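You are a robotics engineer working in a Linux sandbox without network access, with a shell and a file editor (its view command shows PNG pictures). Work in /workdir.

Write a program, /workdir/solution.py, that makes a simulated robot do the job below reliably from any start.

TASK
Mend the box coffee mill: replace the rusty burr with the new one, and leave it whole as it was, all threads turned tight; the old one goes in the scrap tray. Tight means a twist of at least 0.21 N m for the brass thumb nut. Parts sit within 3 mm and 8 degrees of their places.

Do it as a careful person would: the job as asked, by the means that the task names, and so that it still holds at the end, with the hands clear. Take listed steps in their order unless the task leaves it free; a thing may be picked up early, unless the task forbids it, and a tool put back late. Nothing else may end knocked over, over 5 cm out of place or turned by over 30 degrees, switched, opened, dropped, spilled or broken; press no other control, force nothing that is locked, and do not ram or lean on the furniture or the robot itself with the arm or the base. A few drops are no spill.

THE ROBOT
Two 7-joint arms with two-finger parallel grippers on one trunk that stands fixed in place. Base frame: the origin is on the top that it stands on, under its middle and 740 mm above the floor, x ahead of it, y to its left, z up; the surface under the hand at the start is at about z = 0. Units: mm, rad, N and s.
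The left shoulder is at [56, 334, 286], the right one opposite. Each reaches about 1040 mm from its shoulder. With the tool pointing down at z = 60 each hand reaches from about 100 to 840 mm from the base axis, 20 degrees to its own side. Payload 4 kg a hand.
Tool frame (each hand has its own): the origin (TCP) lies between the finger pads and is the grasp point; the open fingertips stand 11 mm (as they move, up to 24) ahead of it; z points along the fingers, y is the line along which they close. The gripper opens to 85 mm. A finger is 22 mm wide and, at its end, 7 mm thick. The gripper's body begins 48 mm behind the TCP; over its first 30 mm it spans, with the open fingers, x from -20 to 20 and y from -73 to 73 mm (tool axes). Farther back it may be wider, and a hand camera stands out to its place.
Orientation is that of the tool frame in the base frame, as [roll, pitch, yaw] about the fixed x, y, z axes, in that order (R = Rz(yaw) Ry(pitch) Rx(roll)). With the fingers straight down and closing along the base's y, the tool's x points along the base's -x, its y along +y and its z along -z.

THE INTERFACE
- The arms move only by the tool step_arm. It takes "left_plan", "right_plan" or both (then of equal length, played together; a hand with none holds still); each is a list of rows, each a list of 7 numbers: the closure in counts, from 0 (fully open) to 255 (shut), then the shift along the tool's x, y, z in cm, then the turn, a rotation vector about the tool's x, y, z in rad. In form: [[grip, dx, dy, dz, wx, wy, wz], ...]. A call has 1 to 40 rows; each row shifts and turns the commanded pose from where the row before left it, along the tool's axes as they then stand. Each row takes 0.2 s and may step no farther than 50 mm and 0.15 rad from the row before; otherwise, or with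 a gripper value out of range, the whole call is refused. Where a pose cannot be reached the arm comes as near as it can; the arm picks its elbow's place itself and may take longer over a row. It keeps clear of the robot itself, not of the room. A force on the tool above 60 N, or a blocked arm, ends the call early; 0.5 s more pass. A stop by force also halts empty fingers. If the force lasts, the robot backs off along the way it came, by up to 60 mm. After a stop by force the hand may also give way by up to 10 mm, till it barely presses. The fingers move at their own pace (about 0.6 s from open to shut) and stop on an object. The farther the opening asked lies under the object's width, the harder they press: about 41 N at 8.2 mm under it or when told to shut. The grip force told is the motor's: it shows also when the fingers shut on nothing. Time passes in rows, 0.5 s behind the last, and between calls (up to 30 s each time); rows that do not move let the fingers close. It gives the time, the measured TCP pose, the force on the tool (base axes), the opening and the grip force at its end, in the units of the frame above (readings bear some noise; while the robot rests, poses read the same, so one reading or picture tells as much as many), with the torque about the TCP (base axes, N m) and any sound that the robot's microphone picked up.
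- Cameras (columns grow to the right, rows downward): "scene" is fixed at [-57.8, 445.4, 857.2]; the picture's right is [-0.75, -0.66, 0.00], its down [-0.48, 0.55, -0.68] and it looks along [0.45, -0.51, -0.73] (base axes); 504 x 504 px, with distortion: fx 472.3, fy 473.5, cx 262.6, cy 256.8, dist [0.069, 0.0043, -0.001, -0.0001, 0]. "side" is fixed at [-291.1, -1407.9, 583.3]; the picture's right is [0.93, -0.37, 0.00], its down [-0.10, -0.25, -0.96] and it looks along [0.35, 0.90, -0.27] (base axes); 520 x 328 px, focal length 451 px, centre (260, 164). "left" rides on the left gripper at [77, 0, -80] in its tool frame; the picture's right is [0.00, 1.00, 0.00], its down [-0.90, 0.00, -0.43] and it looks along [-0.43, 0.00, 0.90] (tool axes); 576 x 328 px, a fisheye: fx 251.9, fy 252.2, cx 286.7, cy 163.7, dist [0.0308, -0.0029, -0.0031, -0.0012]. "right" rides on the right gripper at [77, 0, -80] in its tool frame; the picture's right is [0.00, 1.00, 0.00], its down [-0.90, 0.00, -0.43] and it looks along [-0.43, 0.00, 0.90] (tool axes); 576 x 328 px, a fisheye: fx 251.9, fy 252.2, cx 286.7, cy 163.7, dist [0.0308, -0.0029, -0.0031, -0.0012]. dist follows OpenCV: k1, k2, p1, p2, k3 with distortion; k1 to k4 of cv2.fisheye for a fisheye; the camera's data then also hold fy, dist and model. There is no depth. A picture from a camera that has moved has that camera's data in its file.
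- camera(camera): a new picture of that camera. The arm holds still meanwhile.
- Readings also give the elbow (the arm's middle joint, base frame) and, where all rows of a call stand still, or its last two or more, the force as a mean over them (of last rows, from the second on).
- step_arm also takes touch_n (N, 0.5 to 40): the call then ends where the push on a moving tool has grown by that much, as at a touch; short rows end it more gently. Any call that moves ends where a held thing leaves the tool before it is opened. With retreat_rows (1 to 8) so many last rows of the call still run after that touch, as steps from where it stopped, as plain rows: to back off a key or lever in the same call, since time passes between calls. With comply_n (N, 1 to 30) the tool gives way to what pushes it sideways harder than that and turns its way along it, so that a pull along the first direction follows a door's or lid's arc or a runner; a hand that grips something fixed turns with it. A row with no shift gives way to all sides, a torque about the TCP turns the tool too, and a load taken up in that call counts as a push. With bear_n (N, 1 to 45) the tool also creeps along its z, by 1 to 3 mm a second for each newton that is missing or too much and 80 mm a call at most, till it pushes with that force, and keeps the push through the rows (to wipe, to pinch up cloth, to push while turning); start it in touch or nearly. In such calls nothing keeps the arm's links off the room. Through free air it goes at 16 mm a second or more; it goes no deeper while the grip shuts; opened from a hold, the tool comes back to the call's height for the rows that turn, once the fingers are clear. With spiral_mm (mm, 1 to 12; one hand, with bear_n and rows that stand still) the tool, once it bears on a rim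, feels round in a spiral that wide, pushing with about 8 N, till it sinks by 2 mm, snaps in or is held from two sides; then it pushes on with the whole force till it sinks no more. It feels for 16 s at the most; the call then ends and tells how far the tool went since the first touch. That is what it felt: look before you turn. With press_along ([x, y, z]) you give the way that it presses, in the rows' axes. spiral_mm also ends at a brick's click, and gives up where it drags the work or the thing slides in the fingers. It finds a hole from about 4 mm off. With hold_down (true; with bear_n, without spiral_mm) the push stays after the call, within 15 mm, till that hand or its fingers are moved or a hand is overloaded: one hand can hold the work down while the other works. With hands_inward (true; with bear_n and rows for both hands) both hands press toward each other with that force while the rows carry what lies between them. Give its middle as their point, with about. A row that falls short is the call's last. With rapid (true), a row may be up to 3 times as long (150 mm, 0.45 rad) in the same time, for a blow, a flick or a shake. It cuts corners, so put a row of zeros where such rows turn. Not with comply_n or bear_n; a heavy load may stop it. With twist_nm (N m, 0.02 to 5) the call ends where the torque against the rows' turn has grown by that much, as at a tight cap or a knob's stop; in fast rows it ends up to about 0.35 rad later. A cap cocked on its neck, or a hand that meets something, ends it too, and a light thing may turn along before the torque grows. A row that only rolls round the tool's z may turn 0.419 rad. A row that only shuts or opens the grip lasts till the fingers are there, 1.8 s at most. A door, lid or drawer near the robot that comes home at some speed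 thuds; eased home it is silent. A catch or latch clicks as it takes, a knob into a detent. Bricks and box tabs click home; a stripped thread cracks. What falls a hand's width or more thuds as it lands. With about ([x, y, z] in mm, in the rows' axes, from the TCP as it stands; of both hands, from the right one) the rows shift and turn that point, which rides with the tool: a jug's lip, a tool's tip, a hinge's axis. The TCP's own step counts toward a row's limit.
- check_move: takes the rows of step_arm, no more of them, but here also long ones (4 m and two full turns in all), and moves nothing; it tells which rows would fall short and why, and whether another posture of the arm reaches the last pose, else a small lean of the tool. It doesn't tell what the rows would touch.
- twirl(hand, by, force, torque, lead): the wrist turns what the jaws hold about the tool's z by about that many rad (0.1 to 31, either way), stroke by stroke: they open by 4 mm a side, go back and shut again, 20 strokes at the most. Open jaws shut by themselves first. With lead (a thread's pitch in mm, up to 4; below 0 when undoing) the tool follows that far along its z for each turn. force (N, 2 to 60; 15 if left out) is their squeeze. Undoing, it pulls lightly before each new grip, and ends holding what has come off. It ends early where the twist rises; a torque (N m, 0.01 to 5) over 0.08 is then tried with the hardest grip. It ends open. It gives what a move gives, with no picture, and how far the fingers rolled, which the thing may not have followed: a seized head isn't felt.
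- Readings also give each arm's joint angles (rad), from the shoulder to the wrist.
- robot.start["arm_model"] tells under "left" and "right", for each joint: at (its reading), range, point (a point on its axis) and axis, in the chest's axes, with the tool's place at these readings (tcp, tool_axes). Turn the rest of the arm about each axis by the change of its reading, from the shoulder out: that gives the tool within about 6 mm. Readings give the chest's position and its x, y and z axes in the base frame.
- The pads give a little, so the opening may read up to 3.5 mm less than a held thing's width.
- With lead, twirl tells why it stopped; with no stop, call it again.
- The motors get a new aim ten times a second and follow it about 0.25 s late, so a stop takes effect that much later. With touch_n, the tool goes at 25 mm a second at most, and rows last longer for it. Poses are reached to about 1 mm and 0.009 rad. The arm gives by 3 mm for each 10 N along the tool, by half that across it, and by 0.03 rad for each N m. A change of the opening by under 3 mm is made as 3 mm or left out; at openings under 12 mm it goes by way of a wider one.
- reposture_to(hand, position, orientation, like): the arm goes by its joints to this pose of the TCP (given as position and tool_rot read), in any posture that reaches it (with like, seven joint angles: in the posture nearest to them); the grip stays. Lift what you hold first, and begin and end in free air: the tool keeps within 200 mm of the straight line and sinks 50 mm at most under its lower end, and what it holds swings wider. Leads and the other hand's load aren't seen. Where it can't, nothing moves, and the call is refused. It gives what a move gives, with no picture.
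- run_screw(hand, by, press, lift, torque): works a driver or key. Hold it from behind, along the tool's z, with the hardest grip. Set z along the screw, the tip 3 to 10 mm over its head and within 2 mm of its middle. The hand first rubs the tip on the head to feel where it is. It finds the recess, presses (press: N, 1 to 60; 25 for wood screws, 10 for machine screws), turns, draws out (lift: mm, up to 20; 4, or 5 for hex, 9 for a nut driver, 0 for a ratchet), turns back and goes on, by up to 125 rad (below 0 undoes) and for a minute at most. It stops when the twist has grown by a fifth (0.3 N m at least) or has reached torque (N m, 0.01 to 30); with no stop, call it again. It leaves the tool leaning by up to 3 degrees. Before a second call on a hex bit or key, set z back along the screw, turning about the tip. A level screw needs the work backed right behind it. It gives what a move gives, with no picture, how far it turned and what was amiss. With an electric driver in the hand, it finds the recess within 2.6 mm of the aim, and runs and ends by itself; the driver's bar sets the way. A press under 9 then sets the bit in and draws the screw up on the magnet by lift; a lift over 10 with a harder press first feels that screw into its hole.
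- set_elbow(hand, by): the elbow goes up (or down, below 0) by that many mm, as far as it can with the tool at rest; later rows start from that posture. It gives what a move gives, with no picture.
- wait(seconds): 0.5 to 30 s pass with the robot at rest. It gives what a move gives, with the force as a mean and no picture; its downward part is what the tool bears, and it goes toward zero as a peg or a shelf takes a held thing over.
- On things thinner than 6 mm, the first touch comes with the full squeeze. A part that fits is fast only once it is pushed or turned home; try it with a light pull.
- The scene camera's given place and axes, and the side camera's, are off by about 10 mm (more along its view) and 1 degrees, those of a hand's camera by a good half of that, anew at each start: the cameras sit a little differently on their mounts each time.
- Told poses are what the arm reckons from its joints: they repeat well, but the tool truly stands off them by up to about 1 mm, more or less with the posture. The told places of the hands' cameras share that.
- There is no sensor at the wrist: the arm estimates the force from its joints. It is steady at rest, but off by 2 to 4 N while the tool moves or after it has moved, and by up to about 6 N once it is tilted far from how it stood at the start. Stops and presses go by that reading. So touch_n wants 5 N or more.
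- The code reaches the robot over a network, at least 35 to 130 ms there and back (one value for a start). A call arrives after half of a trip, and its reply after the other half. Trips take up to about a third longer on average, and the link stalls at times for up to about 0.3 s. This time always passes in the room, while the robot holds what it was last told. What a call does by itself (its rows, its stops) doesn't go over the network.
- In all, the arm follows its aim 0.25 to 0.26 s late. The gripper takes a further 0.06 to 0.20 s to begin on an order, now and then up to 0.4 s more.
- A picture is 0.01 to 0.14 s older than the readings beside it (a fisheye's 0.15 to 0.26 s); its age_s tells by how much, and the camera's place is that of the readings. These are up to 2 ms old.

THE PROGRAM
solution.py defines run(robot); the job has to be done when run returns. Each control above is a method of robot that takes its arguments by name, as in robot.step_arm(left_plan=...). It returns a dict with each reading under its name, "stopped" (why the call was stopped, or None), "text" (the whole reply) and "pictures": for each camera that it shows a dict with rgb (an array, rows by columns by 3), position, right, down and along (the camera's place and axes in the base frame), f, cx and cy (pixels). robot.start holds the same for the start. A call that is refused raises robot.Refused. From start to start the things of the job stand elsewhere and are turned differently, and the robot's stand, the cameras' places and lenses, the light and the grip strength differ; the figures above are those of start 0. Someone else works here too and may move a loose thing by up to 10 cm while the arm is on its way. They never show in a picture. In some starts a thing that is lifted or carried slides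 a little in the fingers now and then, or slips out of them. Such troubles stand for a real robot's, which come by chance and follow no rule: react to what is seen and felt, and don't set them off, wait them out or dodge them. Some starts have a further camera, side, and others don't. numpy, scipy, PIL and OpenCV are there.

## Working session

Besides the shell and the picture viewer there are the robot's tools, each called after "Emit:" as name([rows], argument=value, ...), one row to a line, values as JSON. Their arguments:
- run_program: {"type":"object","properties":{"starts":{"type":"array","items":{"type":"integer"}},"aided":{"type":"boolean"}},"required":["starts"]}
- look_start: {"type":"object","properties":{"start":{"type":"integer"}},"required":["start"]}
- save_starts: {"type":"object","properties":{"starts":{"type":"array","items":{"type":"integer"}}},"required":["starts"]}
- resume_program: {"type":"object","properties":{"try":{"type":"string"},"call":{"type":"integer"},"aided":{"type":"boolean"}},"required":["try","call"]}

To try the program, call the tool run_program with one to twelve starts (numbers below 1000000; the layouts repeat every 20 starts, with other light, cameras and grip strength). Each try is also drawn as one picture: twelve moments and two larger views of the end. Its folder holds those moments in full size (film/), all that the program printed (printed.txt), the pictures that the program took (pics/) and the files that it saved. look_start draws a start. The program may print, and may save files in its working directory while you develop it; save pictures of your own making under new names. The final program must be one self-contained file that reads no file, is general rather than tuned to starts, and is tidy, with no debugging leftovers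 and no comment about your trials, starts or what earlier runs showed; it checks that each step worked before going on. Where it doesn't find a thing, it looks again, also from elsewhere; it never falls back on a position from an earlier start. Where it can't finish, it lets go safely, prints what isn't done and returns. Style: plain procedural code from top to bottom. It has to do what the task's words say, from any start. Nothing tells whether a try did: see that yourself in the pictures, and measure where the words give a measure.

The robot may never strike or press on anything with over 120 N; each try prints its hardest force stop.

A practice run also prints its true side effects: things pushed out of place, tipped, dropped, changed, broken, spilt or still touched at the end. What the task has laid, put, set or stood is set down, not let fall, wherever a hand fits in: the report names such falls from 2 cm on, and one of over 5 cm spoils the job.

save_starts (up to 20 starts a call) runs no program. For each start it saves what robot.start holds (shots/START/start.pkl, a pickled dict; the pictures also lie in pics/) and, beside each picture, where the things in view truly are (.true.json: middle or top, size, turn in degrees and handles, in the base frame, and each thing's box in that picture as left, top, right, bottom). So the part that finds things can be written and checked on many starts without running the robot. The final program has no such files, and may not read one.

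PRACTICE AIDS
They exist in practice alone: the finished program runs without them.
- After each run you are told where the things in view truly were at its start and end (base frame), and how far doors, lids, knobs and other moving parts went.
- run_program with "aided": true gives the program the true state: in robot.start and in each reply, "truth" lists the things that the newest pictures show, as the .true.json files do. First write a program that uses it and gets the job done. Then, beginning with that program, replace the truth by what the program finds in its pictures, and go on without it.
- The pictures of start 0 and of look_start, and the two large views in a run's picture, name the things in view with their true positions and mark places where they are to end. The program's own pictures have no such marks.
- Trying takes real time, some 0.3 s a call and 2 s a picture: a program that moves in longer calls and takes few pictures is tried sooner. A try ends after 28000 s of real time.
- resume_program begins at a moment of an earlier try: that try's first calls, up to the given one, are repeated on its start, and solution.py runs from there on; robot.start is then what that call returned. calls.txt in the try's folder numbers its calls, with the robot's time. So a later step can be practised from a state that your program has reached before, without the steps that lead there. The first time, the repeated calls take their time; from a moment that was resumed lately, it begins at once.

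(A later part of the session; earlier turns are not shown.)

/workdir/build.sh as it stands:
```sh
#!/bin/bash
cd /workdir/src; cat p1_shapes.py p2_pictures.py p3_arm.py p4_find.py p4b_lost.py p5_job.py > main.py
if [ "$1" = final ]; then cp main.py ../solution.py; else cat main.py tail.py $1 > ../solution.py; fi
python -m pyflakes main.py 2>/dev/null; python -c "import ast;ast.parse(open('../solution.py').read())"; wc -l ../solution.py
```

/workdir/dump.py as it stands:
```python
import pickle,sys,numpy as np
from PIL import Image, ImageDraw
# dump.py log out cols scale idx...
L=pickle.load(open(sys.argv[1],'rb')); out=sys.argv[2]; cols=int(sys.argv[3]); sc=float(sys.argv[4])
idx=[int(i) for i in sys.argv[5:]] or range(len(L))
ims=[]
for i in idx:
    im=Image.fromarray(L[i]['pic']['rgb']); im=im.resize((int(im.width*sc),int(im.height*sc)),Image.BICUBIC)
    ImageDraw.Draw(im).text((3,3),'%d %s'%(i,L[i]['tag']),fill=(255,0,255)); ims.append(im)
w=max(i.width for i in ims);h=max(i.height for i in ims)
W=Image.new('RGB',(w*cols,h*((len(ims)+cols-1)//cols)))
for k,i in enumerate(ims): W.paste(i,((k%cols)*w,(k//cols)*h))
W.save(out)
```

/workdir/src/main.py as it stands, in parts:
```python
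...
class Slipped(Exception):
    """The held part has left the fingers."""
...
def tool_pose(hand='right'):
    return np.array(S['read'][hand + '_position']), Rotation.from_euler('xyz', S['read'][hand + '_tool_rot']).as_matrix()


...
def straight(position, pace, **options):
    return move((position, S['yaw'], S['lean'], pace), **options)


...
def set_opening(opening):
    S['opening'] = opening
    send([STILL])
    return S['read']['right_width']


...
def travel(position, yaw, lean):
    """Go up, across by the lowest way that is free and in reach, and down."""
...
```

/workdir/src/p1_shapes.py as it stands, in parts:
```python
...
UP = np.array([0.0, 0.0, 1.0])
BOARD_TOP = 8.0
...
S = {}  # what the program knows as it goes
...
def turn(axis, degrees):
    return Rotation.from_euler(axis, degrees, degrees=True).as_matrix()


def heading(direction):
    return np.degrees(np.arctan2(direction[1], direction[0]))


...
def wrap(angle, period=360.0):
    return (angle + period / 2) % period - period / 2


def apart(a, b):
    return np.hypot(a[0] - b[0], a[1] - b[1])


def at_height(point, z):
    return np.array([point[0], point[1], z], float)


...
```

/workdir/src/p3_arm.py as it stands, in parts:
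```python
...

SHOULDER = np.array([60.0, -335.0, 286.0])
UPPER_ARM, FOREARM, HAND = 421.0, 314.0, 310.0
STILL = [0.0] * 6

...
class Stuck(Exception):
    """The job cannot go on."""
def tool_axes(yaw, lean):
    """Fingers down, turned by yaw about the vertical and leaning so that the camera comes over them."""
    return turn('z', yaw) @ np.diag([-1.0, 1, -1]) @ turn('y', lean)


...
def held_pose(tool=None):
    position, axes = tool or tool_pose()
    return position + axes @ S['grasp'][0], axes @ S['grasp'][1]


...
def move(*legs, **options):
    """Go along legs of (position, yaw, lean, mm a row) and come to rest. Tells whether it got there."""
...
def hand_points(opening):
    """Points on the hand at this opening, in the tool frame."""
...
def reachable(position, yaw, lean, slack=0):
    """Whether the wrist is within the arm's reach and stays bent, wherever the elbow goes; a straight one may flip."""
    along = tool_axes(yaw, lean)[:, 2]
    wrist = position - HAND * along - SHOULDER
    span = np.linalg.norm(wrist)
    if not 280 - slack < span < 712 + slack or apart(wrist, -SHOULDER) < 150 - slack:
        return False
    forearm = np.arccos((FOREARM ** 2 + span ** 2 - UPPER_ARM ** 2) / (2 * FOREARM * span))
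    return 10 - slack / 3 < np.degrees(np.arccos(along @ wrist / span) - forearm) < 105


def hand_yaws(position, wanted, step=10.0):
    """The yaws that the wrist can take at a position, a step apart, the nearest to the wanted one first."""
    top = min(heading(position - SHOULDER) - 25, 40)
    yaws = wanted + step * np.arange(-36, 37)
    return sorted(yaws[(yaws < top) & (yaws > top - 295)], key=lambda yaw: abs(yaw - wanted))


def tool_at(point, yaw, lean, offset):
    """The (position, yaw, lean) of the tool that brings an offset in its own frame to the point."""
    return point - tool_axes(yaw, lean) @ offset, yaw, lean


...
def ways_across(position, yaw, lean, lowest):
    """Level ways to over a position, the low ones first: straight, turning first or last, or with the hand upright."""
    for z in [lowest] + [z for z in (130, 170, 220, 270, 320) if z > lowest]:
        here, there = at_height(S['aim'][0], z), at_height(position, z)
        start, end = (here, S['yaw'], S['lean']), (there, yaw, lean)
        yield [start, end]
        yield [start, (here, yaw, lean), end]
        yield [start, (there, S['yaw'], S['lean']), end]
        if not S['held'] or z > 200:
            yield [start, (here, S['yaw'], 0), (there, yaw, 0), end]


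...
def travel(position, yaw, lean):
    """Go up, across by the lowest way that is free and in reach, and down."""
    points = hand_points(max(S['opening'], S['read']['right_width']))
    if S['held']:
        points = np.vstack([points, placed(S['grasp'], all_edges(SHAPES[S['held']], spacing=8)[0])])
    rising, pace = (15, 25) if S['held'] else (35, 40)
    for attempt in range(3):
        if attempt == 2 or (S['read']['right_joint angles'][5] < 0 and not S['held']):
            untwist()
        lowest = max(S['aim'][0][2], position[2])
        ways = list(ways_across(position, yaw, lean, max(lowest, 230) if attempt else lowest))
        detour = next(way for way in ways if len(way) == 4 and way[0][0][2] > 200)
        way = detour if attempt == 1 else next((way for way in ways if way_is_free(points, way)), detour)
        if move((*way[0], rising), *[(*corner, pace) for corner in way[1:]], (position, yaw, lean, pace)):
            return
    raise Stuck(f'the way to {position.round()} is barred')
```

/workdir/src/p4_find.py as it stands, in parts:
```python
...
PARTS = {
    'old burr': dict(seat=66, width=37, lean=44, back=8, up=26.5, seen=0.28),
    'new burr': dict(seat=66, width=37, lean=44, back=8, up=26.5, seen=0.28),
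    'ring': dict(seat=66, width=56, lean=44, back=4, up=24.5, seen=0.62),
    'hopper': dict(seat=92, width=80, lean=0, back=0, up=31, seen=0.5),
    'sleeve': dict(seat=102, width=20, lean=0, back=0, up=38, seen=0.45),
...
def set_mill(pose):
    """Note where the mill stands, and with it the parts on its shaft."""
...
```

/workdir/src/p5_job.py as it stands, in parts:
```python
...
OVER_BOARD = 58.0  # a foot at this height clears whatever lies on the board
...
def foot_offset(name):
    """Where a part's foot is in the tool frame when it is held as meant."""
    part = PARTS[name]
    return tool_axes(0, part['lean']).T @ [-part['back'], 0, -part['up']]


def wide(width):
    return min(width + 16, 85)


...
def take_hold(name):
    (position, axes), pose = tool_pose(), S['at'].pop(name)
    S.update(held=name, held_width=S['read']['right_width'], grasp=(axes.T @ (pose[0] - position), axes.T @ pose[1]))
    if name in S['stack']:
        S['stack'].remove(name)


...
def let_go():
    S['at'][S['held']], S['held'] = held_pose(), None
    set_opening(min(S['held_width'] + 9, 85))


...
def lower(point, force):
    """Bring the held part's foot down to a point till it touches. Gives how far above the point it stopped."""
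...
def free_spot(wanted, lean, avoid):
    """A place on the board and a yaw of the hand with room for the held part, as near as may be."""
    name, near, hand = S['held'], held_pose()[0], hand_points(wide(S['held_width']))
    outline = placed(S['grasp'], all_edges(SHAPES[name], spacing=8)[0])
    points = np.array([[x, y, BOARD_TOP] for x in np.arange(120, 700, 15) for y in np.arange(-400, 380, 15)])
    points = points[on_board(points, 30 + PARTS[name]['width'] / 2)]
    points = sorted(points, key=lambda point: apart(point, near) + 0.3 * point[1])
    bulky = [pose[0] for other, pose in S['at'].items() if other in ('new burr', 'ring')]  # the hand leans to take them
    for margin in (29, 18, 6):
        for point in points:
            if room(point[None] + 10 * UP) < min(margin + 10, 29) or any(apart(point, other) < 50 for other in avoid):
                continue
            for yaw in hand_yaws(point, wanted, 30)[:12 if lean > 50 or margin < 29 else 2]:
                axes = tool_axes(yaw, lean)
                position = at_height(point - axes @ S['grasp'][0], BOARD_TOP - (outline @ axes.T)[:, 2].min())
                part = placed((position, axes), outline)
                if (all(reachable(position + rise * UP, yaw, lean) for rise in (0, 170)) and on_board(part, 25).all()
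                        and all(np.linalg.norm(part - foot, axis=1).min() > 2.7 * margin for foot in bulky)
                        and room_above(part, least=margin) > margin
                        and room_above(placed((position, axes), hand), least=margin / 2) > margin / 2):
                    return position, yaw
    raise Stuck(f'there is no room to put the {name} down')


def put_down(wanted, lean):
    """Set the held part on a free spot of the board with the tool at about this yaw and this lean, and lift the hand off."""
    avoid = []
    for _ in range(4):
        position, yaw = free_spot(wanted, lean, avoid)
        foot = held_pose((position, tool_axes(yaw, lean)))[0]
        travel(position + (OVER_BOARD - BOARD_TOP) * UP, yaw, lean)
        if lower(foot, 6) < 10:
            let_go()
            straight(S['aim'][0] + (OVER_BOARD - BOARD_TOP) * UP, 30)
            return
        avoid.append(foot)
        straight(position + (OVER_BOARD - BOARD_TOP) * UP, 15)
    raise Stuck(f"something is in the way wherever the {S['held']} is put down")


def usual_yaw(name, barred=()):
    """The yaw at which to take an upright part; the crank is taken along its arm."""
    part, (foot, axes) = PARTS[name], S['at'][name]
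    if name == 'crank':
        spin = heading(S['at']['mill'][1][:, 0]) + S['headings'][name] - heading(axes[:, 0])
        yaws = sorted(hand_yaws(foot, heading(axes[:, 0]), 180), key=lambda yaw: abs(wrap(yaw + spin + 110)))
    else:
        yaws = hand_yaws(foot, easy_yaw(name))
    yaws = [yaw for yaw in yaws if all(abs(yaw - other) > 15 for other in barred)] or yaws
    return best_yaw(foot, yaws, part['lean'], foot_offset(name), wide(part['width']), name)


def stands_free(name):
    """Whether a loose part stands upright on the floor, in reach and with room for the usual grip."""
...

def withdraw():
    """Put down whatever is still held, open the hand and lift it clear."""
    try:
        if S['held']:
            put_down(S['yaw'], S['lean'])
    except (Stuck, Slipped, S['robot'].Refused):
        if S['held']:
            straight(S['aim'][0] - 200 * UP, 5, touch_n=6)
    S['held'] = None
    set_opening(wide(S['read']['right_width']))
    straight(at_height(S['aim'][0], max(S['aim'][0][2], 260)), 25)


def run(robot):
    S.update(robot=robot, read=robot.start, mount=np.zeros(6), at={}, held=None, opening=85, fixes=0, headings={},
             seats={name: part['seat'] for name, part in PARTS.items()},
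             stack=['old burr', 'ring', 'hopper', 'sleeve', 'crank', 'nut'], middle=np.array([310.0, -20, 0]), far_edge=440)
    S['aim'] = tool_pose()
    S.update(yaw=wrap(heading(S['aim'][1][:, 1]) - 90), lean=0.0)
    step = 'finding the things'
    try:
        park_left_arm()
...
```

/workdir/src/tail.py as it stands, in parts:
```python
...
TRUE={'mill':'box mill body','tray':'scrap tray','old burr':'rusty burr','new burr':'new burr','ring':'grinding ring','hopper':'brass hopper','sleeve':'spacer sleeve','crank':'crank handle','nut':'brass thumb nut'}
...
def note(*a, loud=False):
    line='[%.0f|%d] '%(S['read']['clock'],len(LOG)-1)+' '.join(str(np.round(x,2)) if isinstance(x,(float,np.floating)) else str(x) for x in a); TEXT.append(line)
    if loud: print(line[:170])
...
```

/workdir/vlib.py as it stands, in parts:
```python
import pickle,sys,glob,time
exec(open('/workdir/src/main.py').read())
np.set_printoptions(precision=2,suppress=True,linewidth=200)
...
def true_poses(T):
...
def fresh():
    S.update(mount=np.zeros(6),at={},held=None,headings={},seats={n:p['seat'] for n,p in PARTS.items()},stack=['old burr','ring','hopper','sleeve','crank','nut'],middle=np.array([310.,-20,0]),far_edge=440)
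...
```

View /workdir/runs/022_start25/film.png

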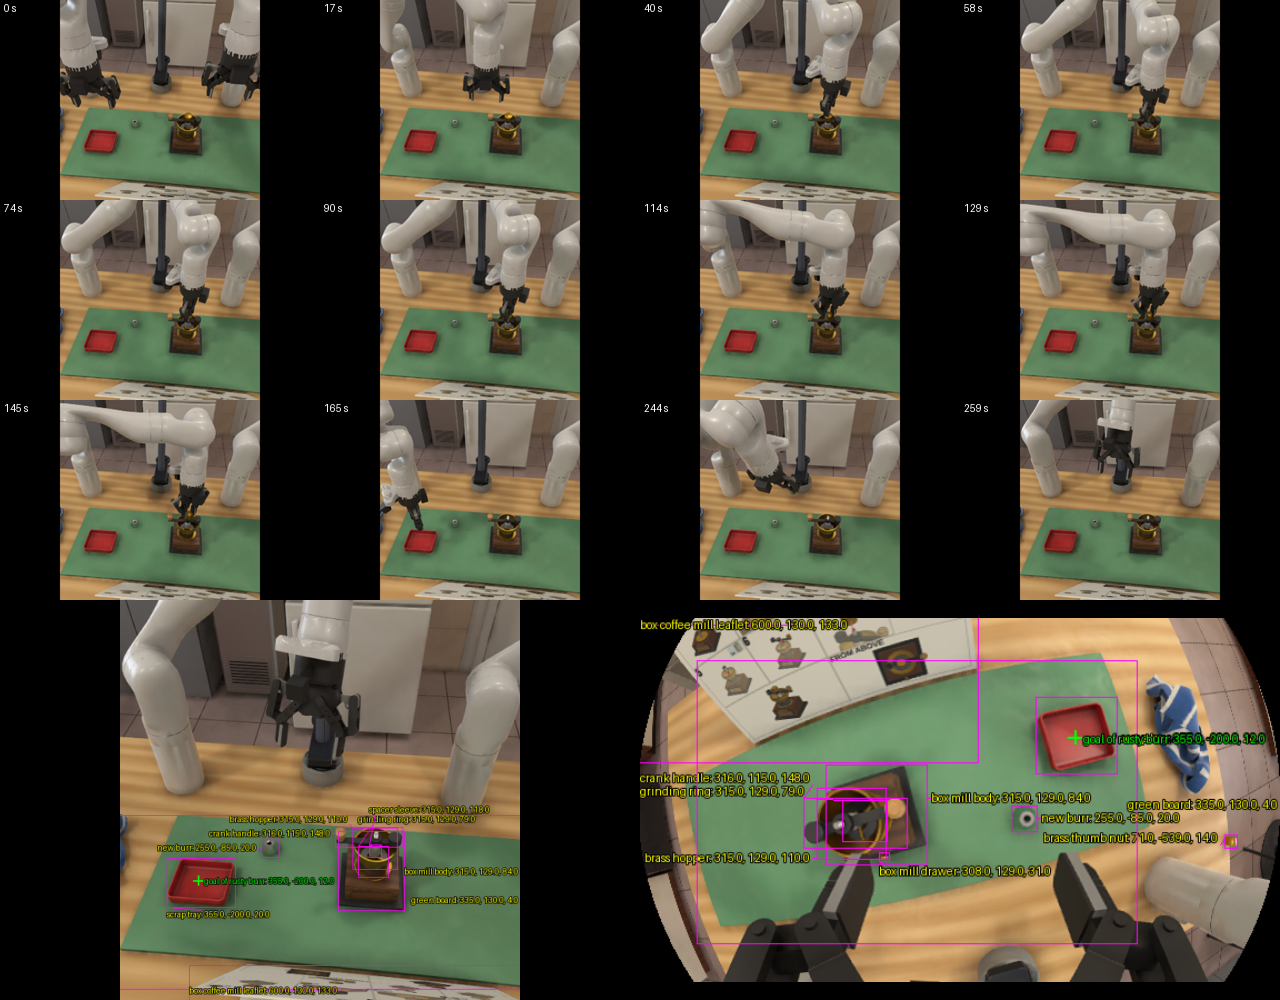

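```bash
cd /workdir && python - <<'E'
import json,glob
for s in range(20):
    T={}
    for f in glob.glob(f'shots/{s}/pics/*.true.json'):
        d=json.load(open(f)); d=d if isinstance(d,list) else d.get('things',d)
        for t in d: T[t['name']]=t
    l=T.get('box coffee mill leaflet'); b=T.get('green board')
    if s==0: print(l); print(list(T))
    if l and b: print(s,[round(a-c) for a,c in zip(l['centre'],b['centre'])],l['size'],l['yaw'],l.get('tilt'),b['centre'])
E
python dump.py runs/022_start25/log.pkl /tmp/a.png 2 1.4 0 1 7 11
```

```text
{'name': 'box coffee mill leaflet', 'centre': [606.0, 127.0, 133.0], 'size': [420.0, 193.0, 265.0], 'yaw': -89.0, 'tilt': 0, 'foot_top_z': [0.0, 265.0], 'box': [48, 129, 319, 314]}
['new burr', 'grinding ring', 'brass hopper', 'spacer sleeve', 'crank handle', 'brass thumb nut', 'rusty burr', 'scrap tray inside', 'scrap tray', 'box coffee mill leaflet', 'box mill body', 'box mill drawer', 'green board', 'blue napkin']
0 [271, -3, 129] [420.0, 193.0, 265.0] -89.0 0 [335.0, 130.0, 4.0]
1 [274, 19, 129] [420.0, 193.0, 265.0] -90.0 0 [285.0, 180.0, 4.0]
2 [275, -12, 129] [420.0, 193.0, 265.0] -90.0 0 [335.0, 130.0, 4.0]
3 [269, -21, 129] [420.0, 193.0, 265.0] -91.0 0 [285.0, 180.0, 4.0]
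4 [265, 0, 129] [420.0, 193.0, 265.0] -90.0 0 [285.0, 230.0, 4.0]
5 [265, 0, 129] [420.0, 193.0, 265.0] -90.0 0 [335.0, 130.0, 4.0]
6 [273, 51, 129] [420.0, 193.0, 265.0] -90.0 0 [285.0, 180.0, 4.0]
7 [272, -58, 129] [420.0, 193.0, 265.0] -90.0 0 [285.0, 80.0, 4.0]
8 [265, 0, 129] [420.0, 193.0, 265.0] -90.0 0 [335.0, 130.0, 4.0]
9 [272, -5, 129] [420.0, 193.0, 265.0] -88.0 0 [285.0, 180.0, 4.0]
10 [265, 0, 129] [420.0, 193.0, 265.0] -90.0 0 [285.0, 130.0, 4.0]
11 [274, 20, 129] [420.0, 193.0, 265.0] -90.0 0 [285.0, 30.0, 4.0]
13 [265, 0, 129] [420.0, 193.0, 265.0] -90.0 0 [285.0, 130.0, 4.0]
14 [271, -3, 129] [420.0, 193.0, 265.0] -89.0 0 [285.0, 180.0, 4.0]
15 [265, 0, 129] [420.0, 193.0, 265.0] -90.0 0 [335.0, 230.0, 4.0]
16 [273, 1, 129] [420.0, 193.0, 265.0] -88.0 0 [285.0, 230.0, 4.0]
17 [277, 35, 129] [420.0, 193.0, 265.0] -90.0 0 [335.0, 80.0, 4.0]
18 [273, 16, 129] [420.0, 193.0, 265.0] -91.0 0 [335.0, 130.0, 4.0]
19 [274, 35, 129] [420.0, 193.0, 265.0] -88.0 0 [335.0, 30.0, 4.0]
```

View /tmp/a.png

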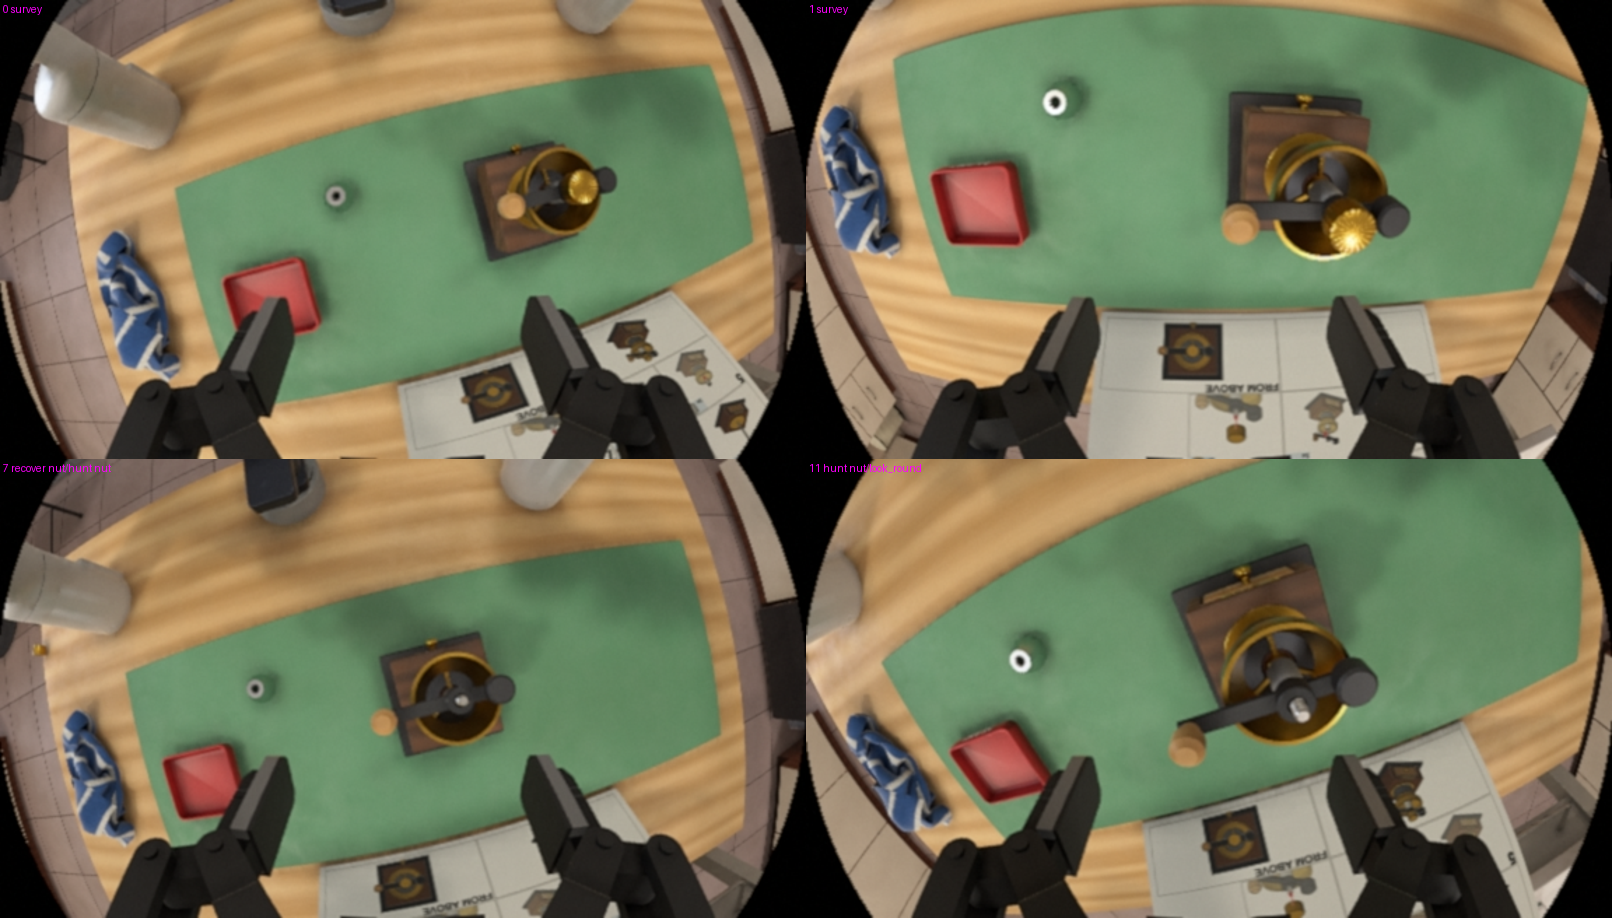

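View /workdir/start0/pics/000_side.png

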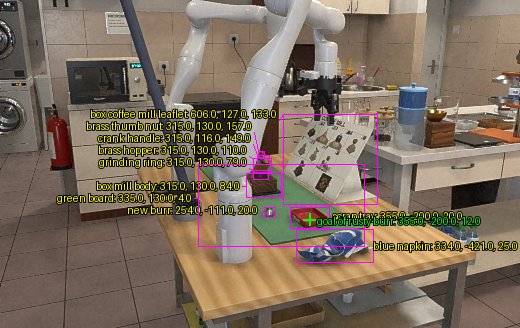

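```bash
cd /workdir && cp -r src bak/src_022 && grep -h -o "stopped in row [0-9]* (right hand): [a-z ]*" runs/022_*/trace.txt runs/022_*/calls.txt | sed 's/row [0-9]*//' | sort | uniq -c; grep -h "lower" runs/022_start22/trace.txt | head -20; head -c 600 runs/022_start22/calls.txt
python - <<'E'
import re
def sub(f,a,b):
    s=open(f).read(); assert s.count(a)==1,(f,a,s.count(a)); open(f,'w').write(s.replace(a,b))
p3='src/p3_arm.py'; p5='src/p5_job.py'
sub(p3,'''SHOULDER = np.array([60.0, -335.0, 286.0])
''','''SHOULDER = np.array([60.0, -335.0, 286.0])
LEFT_SHOULDER = SHOULDER * [1, -1, 1]
''')
sub(p3,'''    wrist = position - HAND * along - SHOULDER
    span = np.linalg.norm(wrist)
    if not 280 - slack < span < 712 + slack or apart(wrist, -SHOULDER) < 150 - slack:
        return False
    forearm = np.arccos((FOREARM ** 2 + span ** 2 - UPPER_ARM ** 2) / (2 * FOREARM * span))
    return 10 - slack / 3 < np.degrees(np.arccos(along @ wrist / span) - forearm) < 105
''','''    wrist = position - HAND * along
    span = np.linalg.norm(wrist - SHOULDER)
    if min(span - 280, 712 - span, apart(wrist, [0, 0]) - 150, apart(wrist, LEFT_SHOULDER) - 210, 370 - wrist[1]) < -slack:
        return False
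    forearm = np.arccos((FOREARM ** 2 + span ** 2 - UPPER_ARM ** 2) / (2 * FOREARM * span))
    return 10 - slack / 3 < np.degrees(np.arccos(along @ (wrist - SHOULDER) / span) - forearm) < 105
''')
sub(p3,'''    for z in [lowest] + [z for z in (130, 170, 220, 270, 320) if z > lowest]:
''','''    for z in [lowest] + [lowest + rise for rise in (15, 40, 80, 130, 180, 240) if lowest + rise < 330]:
''')
sub(p3,'''            return
    raise Stuck(f'the way to''','''            return
        move((at_height(S['aim'][0], way[0][0][2]), S['yaw'], S['lean'], rising))
        move((*way[0], pace))
    raise Stuck(f'the way to''')
sub(p5,'''    name, near, hand = S['held'], held_pose()[0], hand_points(wide(S['held_width']))
''','''    name, near, hand = S['held'], held_pose()[0], hand_points(wide(S['held_width']))
    if name in ('nut', 'sleeve') and apart(near, S['at']['mill'][0]) < 70:
        near = near + [160, 25, 0]  # these could roll off the table, except toward the leaflet
''')
sub(p5,'''            for yaw in hand_yaws(point, wanted, 30)[:12 if lean > 50 or margin < 29 else 2]:
''','''            for yaw in hand_yaws(point, wanted, 30)[:12 if lean > 50 or margin < 29 or name == 'nut' else 2]:
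''')
E
cat > dry.py <<'E'
from vlib import *
import json
def start(s):
    T={}
    for f in glob.glob(f'shots/{s}/pics/*.true.json'):
        d=json.load(open(f)); d=d if isinstance(d,list) else d.get('things',d)
        for t in d: T[t['name']]=t
    fresh(); P=true_poses(T); b=np.array(T['green board']['centre'])
    S['board']=b[:2],np.array([160,440]),np.eye(2); S['far_edge']=b[0]+160
    if 'tray' not in P or 'new burr' not in P: return False
    S['at']={'tray':P['tray'],'new burr':P['new burr']}
    set_mill((np.array([b[0]-20,b[1],8.]),turn('z',-90))); S['headings']={'crank':0,'hopper':0}
    return True
def settool(p,y,l):
    S['aim']=p,tool_axes(y,l); S['yaw'],S['lean']=y,l
    S['read']={'right_position':p,'right_tool_rot':Rotation.from_matrix(S['aim'][1]).as_euler('xyz'),'right_width':0}
if __name__=='__main__':
  for s in range(20):
    if not start(s): print(s,'no'); continue
    m=S['at']['mill'][0]; out=[]; t0=time.time()
    for n in ('nut','crank','sleeve','hopper','ring'):
        yaw=usual_yaw(n) if n!='nut' else heading(m-SHOULDER)-30; lean=PARTS[n]['lean']
        settool(*tool_at(S['at'][n][0],yaw,lean,foot_offset(n))); S['read']['right_width']=PARTS[n]['width']; take_hold(n)
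        settool(*tool_at(at_height(m,176),yaw,lean,foot_offset(n)))
        p,y=free_spot(yaw,lean,[]); settool(p,y,lean); S['at'][n]=held_pose(); S['held']=None
        out.append('%s %d,%d y%d'%(n[:3],*(S['at'][n][0]-m)[:2],y))
    print(s,m[:2],' | '.join(out),[n for n in ('nut','crank','sleeve','hopper','ring','new burr') if not stands_free(n)],'%.0fs'%(time.time()-t0),flush=True)
E
./build.sh; OMP_NUM_THREADS=1 python dry.py
```

```text
      2 stopped in  (right hand): it sank and bears again
      3 stopped in  (right hand): the held thing left the tool
[151|5] lower  0.37 [-1.7, -0.1, -1.7] xy [0.1 0.3]
[173|7] lower  -0.39 [-0.5, 2.0, 0.2] xy [ 0.4 -0.4]
[198|9] lower  -0.22 [-0.7, -0.3, 0.5] xy [-0.4  0.1]
[221|11] lower  0.19 [-4.5, -1.4, 2.1] xy [-0.2 -0.6]
[249|13] lower  -0.21 [-4.2, 0.4, -2.7] xy [ 0.9 -0.5]
[276|16] lower  -0.6 [-1.2, -0.2, 1.3] xy [-1.1  0.2]
[301|20] lower  -0.04 [0.2, -3.4, -1.5] xy [ 0.3 -0.2]
[327|24] lower  -0.07 [-1.3, -3.4, -4.6] xy [-0.4  0.9]
[355|28] lower  1.14 [-2.4, -1.6, 0.3] xy [ 0.3 -0.4]
[378|32] lower  54.6 [-2.3, -0.4, 1.0] xy [ 0.4 -0.3]
[386|32] lower  -2.1 [-1.2, -0.8, -0.1] xy [-0. -0.]
[410|36] lower  1.39 [-2.3, -1.0, 1.3] xy [-0.1  0.1]
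[434|40] lower  0.76 [-0.9, -1.0, 2.4] xy [-0.5 -0.4]
1 3.0 s step_arm
2 4.0 s step_arm
3 9.6 s reposture_to
4 13.2 s step_arm
5 13.4 s camera
6 16.9 s step_arm
7 17.0 s camera
8 21.2 s step_arm
9 21.3 s camera
10 24.0 s step_arm
11 24.1 s camera
12 28.0 s step_arm
13 28.1 s camera
14 36.8 s step_arm
15 36.9 s camera
16 39.6 s step_arm
17 41.3 s step_arm
18 42.1 s step_arm
19 47.3 s step_arm
20 48.3 s step_arm
21 49.3 s step_arm
22 54.6 s step_arm
23 55.6 s step_arm
24 56.6 s step_arm
25 57.4 s step_arm
26 62.7 s step_arm
27 63.7 s step_arm
28 65.2 s step_arm
29 70.4 s step_arm
30 71.4 s step_arm
31 72.6 s step_arm
32 73.4 s step_arm
33 78.8 s st1597 ../solution.py
0 [315. 130.] nut 135,10 y-88 | cra 45,-140 y-119 | sle 135,-50 y-90 | hop -60,-125 y-90 | rin 0,175 y-60 [] 1s
1 [265. 180.] nut 125,20 y-51 | cra 80,-115 y-119 | sle 125,-40 y-90 | hop -55,-130 y-90 | rin 5,170 y-60 [] 1s
2 [315. 130.] nut 135,10 y-88 | cra 45,-140 y-119 | sle 135,-50 y-90 | hop 105,-185 y-90 | rin 105,-290 y-90 ['crank'] 1s
3 [265. 180.] nut 125,20 y-51 | cra 80,-115 y-119 | sle 125,-40 y-90 | hop 95,-235 y-90 | rin 5,170 y-60 [] 1s
4 [265. 230.] nut 125,15 y-49 | cra 50,-135 y-119 | sle 125,-45 y-90 | hop 95,-195 y-120 | rin -55,-210 y-30 ['crank'] 1s
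5 [315. 130.] nut 135,10 y-88 | cra 75,-125 y-119 | sle 135,-50 y-90 | hop 0,130 y-90 | rin -60,220 y-60 [] 1s
6 [265. 180.] nut 125,20 y-51 | cra 80,-115 y-119 | sle 125,-40 y-90 | hop -55,-130 y-90 | rin 5,170 y-60 [] 1s
7 [265.  80.] nut 125,14 y-56 | cra 20,-135 y-119 | sle 125,-45 y-90 | hop -55,-120 y-90 | rin 65,-195 y-60 ['crank'] 1s
8 [315. 130.] nut 135,10 y-88 | cra 105,-95 y-89 | sle 135,70 y-90 | hop 0,130 y-90 | rin 90,-290 y-90 [] 1s
9 [265. 180.] nut 125,20 y-51 | cra 80,-115 y-119 | sle 125,-40 y-90 | hop 5,-115 y-90 | rin 5,170 y-60 [] 1s
10 [265. 130.] nut 125,10 y-53 | cra 80,-125 y-119 | sle 125,-50 y-90 | hop 5,130 y-90 | rin 65,-290 y-60 [] 1s
11 noTraceback (most recent call last):
  File "/workdir/dry.py", line 19, in <module>
    if not start(s): print(s,'no'); continue
           ~~~~~^^^
  File "/workdir/dry.py", line 8, in start
    fresh(); P=true_poses(T); b=np.array(T['green board']['centre'])
                                         ~^^^^^^^^^^^^^^^
KeyError: 'green board'
```

```bash
cd /workdir && cat > ed.py <<'E'
p1,p2,p3,p4,p4b,p5=['/workdir/src/'+n+'.py' for n in ('p1_shapes','p2_pictures','p3_arm','p4_find','p4b_lost','p5_job')]
def sub(f,a,b):
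    s=open(f).read(); assert s.count(a)==1,(f,a,s.count(a)); open(f,'w').write(s.replace(a,b))
def between(f,a,z,b):
    s=open(f).read(); assert s.count(a)==1,(f,a,s.count(a)); i=s.index(a); j=s.index(z,i+len(a)); open(f,'w').write(s[:i]+b+s[j:])
E
python - <<'E'
from ed import *
sub('dry.py',"    fresh(); P=true_poses(T); b=","    if 'green board' not in T: return False\n    fresh(); P=true_poses(T); b=")
between(p5,'def put_down(','def usual_yaw','''def put_down(wanted, lean):
    """Set the held part on a free spot of the board, with the tool at about this yaw and this lean, and lift the hand."""
    avoid = []
    for _ in range(5):
        position, yaw = free_spot(wanted, lean, avoid)
        foot, above = held_pose((position, tool_axes(yaw, lean)))[0], position + (OVER_BOARD - BOARD_TOP) * UP
        avoid.append(foot)
        try:
            travel(above, yaw, lean)
        except Stuck:
            continue
        if lower(foot, 6) < 10:
            let_go()
            straight(above, 30)
            return
        straight(above, 15)
    raise Stuck(f"something is in the way wherever the {S['held']} is put down")


''')
between(p5,'def withdraw(','def run(','''def withdraw():
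    """Put down whatever is still held, if need be on the first thing under it, open the hand and lift it clear."""
    try:
        if S['held']:
            try:
                put_down(S['yaw'], S['lean'])
            except Stuck:
                straight(at_height(S['middle'], max(S['aim'][0][2], 230)), 20, touch_n=10)
                straight(at_height(S['aim'][0], 0), 5, touch_n=6)
    except Slipped:
        print('A part slipped out of the fingers as it was being put down.')
    S['held'] = None
    set_opening(wide(S['read']['right_width']))
    straight(at_height(S['aim'][0], max(S['aim'][0][2], 260)), 25)


''')
E
cat > src/slips.py <<'E'

# ======== practice harness: let parts fall while they are carried over the mill, to exercise the recovery
FORCE={'out':{'nut':1,'crank':1,'old burr':1},'in':{'nut':3,'crank':2,'new burr':1}}
exec(open('/workdir/src/force.txt').read()) if False else None
RNG={}
_send2=send
def send(rows,**k):
    n=S['held']
    if n and not k and 'mill' in S['at'] and 'recover' not in ' '.join(STACK):
        rng=RNG.setdefault('r',np.random.default_rng(int(abs(sum(S['robot'].start['left_position']))*10)+SEED))
        (p,a),rs=S['aim'],[]
        r0=apart(held_pose((p,a))[0],S['at']['mill'][0])
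        for row in rows:
            p,a=p+a@row[:3]*10,a@Rotation.from_rotvec(row[3:]).as_matrix(); rs.append(apart(held_pose((p,a))[0],S['at']['mill'][0]))
        way='out' if r0<10 and rs[-1]>85 else 'in' if r0>85 and rs[-1]<65 else None
        if way and FORCE[way].get(n,0)>0:
            FORCE[way][n]-=1; want=rng.uniform(5,85)
            i=max(int(np.argmin(abs(np.array(rs)-want)))-1,0)
            c=int(round((85.2-S['opening'])*3)); o=int(max(0,round((85.2-S['held_width']-25)*3)))
            plan=[[c if j<i else o,*map(float,row)] for j,row in enumerate(rows[:i+3])]
            S['read']=S['robot'].step_arm(right_plan=plan)
            S['aim'],S['fixes']=tool_pose(),0
            S['yaw']+=wrap(heading(S['aim'][1][:,1])-90-S['yaw']); S['lean']=np.degrees(np.arctan2(S['aim'][1][2,0],-S['aim'][1][2,2]))
            S['at'][n],S['held']=held_pose(),None; S['opening']=85
            S['robot'].wait(seconds=2)
            for cam in ('scene',):
                for t in S['robot'].camera(camera=cam).get('truth') or []:
                    if t['name']==TRUE[n]: T[t['name']]=t; note('FELL',n,way,'r %.0f'%want,np.array(t['centre'])-at_height(S['at']['mill'][0],0),'tilt',t['tilt'],loud=True); raise Slipped()
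            note('FELL',n,way,'r %.0f'%want,'unseen',loud=True)
            raise Slipped()
    return _send2(rows,**k)
_print=print
def print(*a):
    if 'slipped out' in str(a[0]) or '> re' in str(a[0]) or 'is_tight' in str(a[0]) or '> seek' in str(a[0]): return
    _print(*a)
SEED=0
E
sed -i '/force.txt/d' src/slips.py; ./build.sh slips.py; OMP_NUM_THREADS=1 python dry.py | tail -9
```

```text
1638 ../solution.py
11 no
12 no
13 [265. 130.] nut 125,10 y-53 | cra 50,-140 y-119 | sle 125,-50 y-90 | hop 95,-200 y-120 | rin 5,175 y-60 ['crank'] 1s
14 [265. 180.] nut 125,20 y-51 | cra 80,-115 y-119 | sle 125,-40 y-90 | hop -55,-130 y-90 | rin 5,170 y-60 [] 2s
15 [315. 230.] nut 135,-30 y-54 | cra 120,-120 y-89 | sle 60,-120 y-120 | hop -60,-330 y-90 | rin 60,-360 y-60 [] 2s
16 [265. 230.] nut 125,15 y-49 | cra 50,-135 y-119 | sle 125,-45 y-90 | hop 95,-195 y-120 | rin -55,-210 y-30 ['crank'] 2s
17 [315.  80.] nut 135,14 y-31 | cra 45,-135 y-119 | sle 135,-45 y-90 | hop -60,-120 y-90 | rin 105,-210 y-90 [] 1s
18 [315. 130.] nut 135,10 y-88 | cra 15,-140 y-119 | sle 135,-50 y-90 | hop -60,-125 y-90 | rin 0,175 y-60 ['crank'] 1s
19 [315.  30.] nut 135,20 y-34 | cra 15,-145 y-119 | sle 135,-40 y-90 | hop -60,-130 y-90 | rin 105,-160 y-90 ['crank'] 1s
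```

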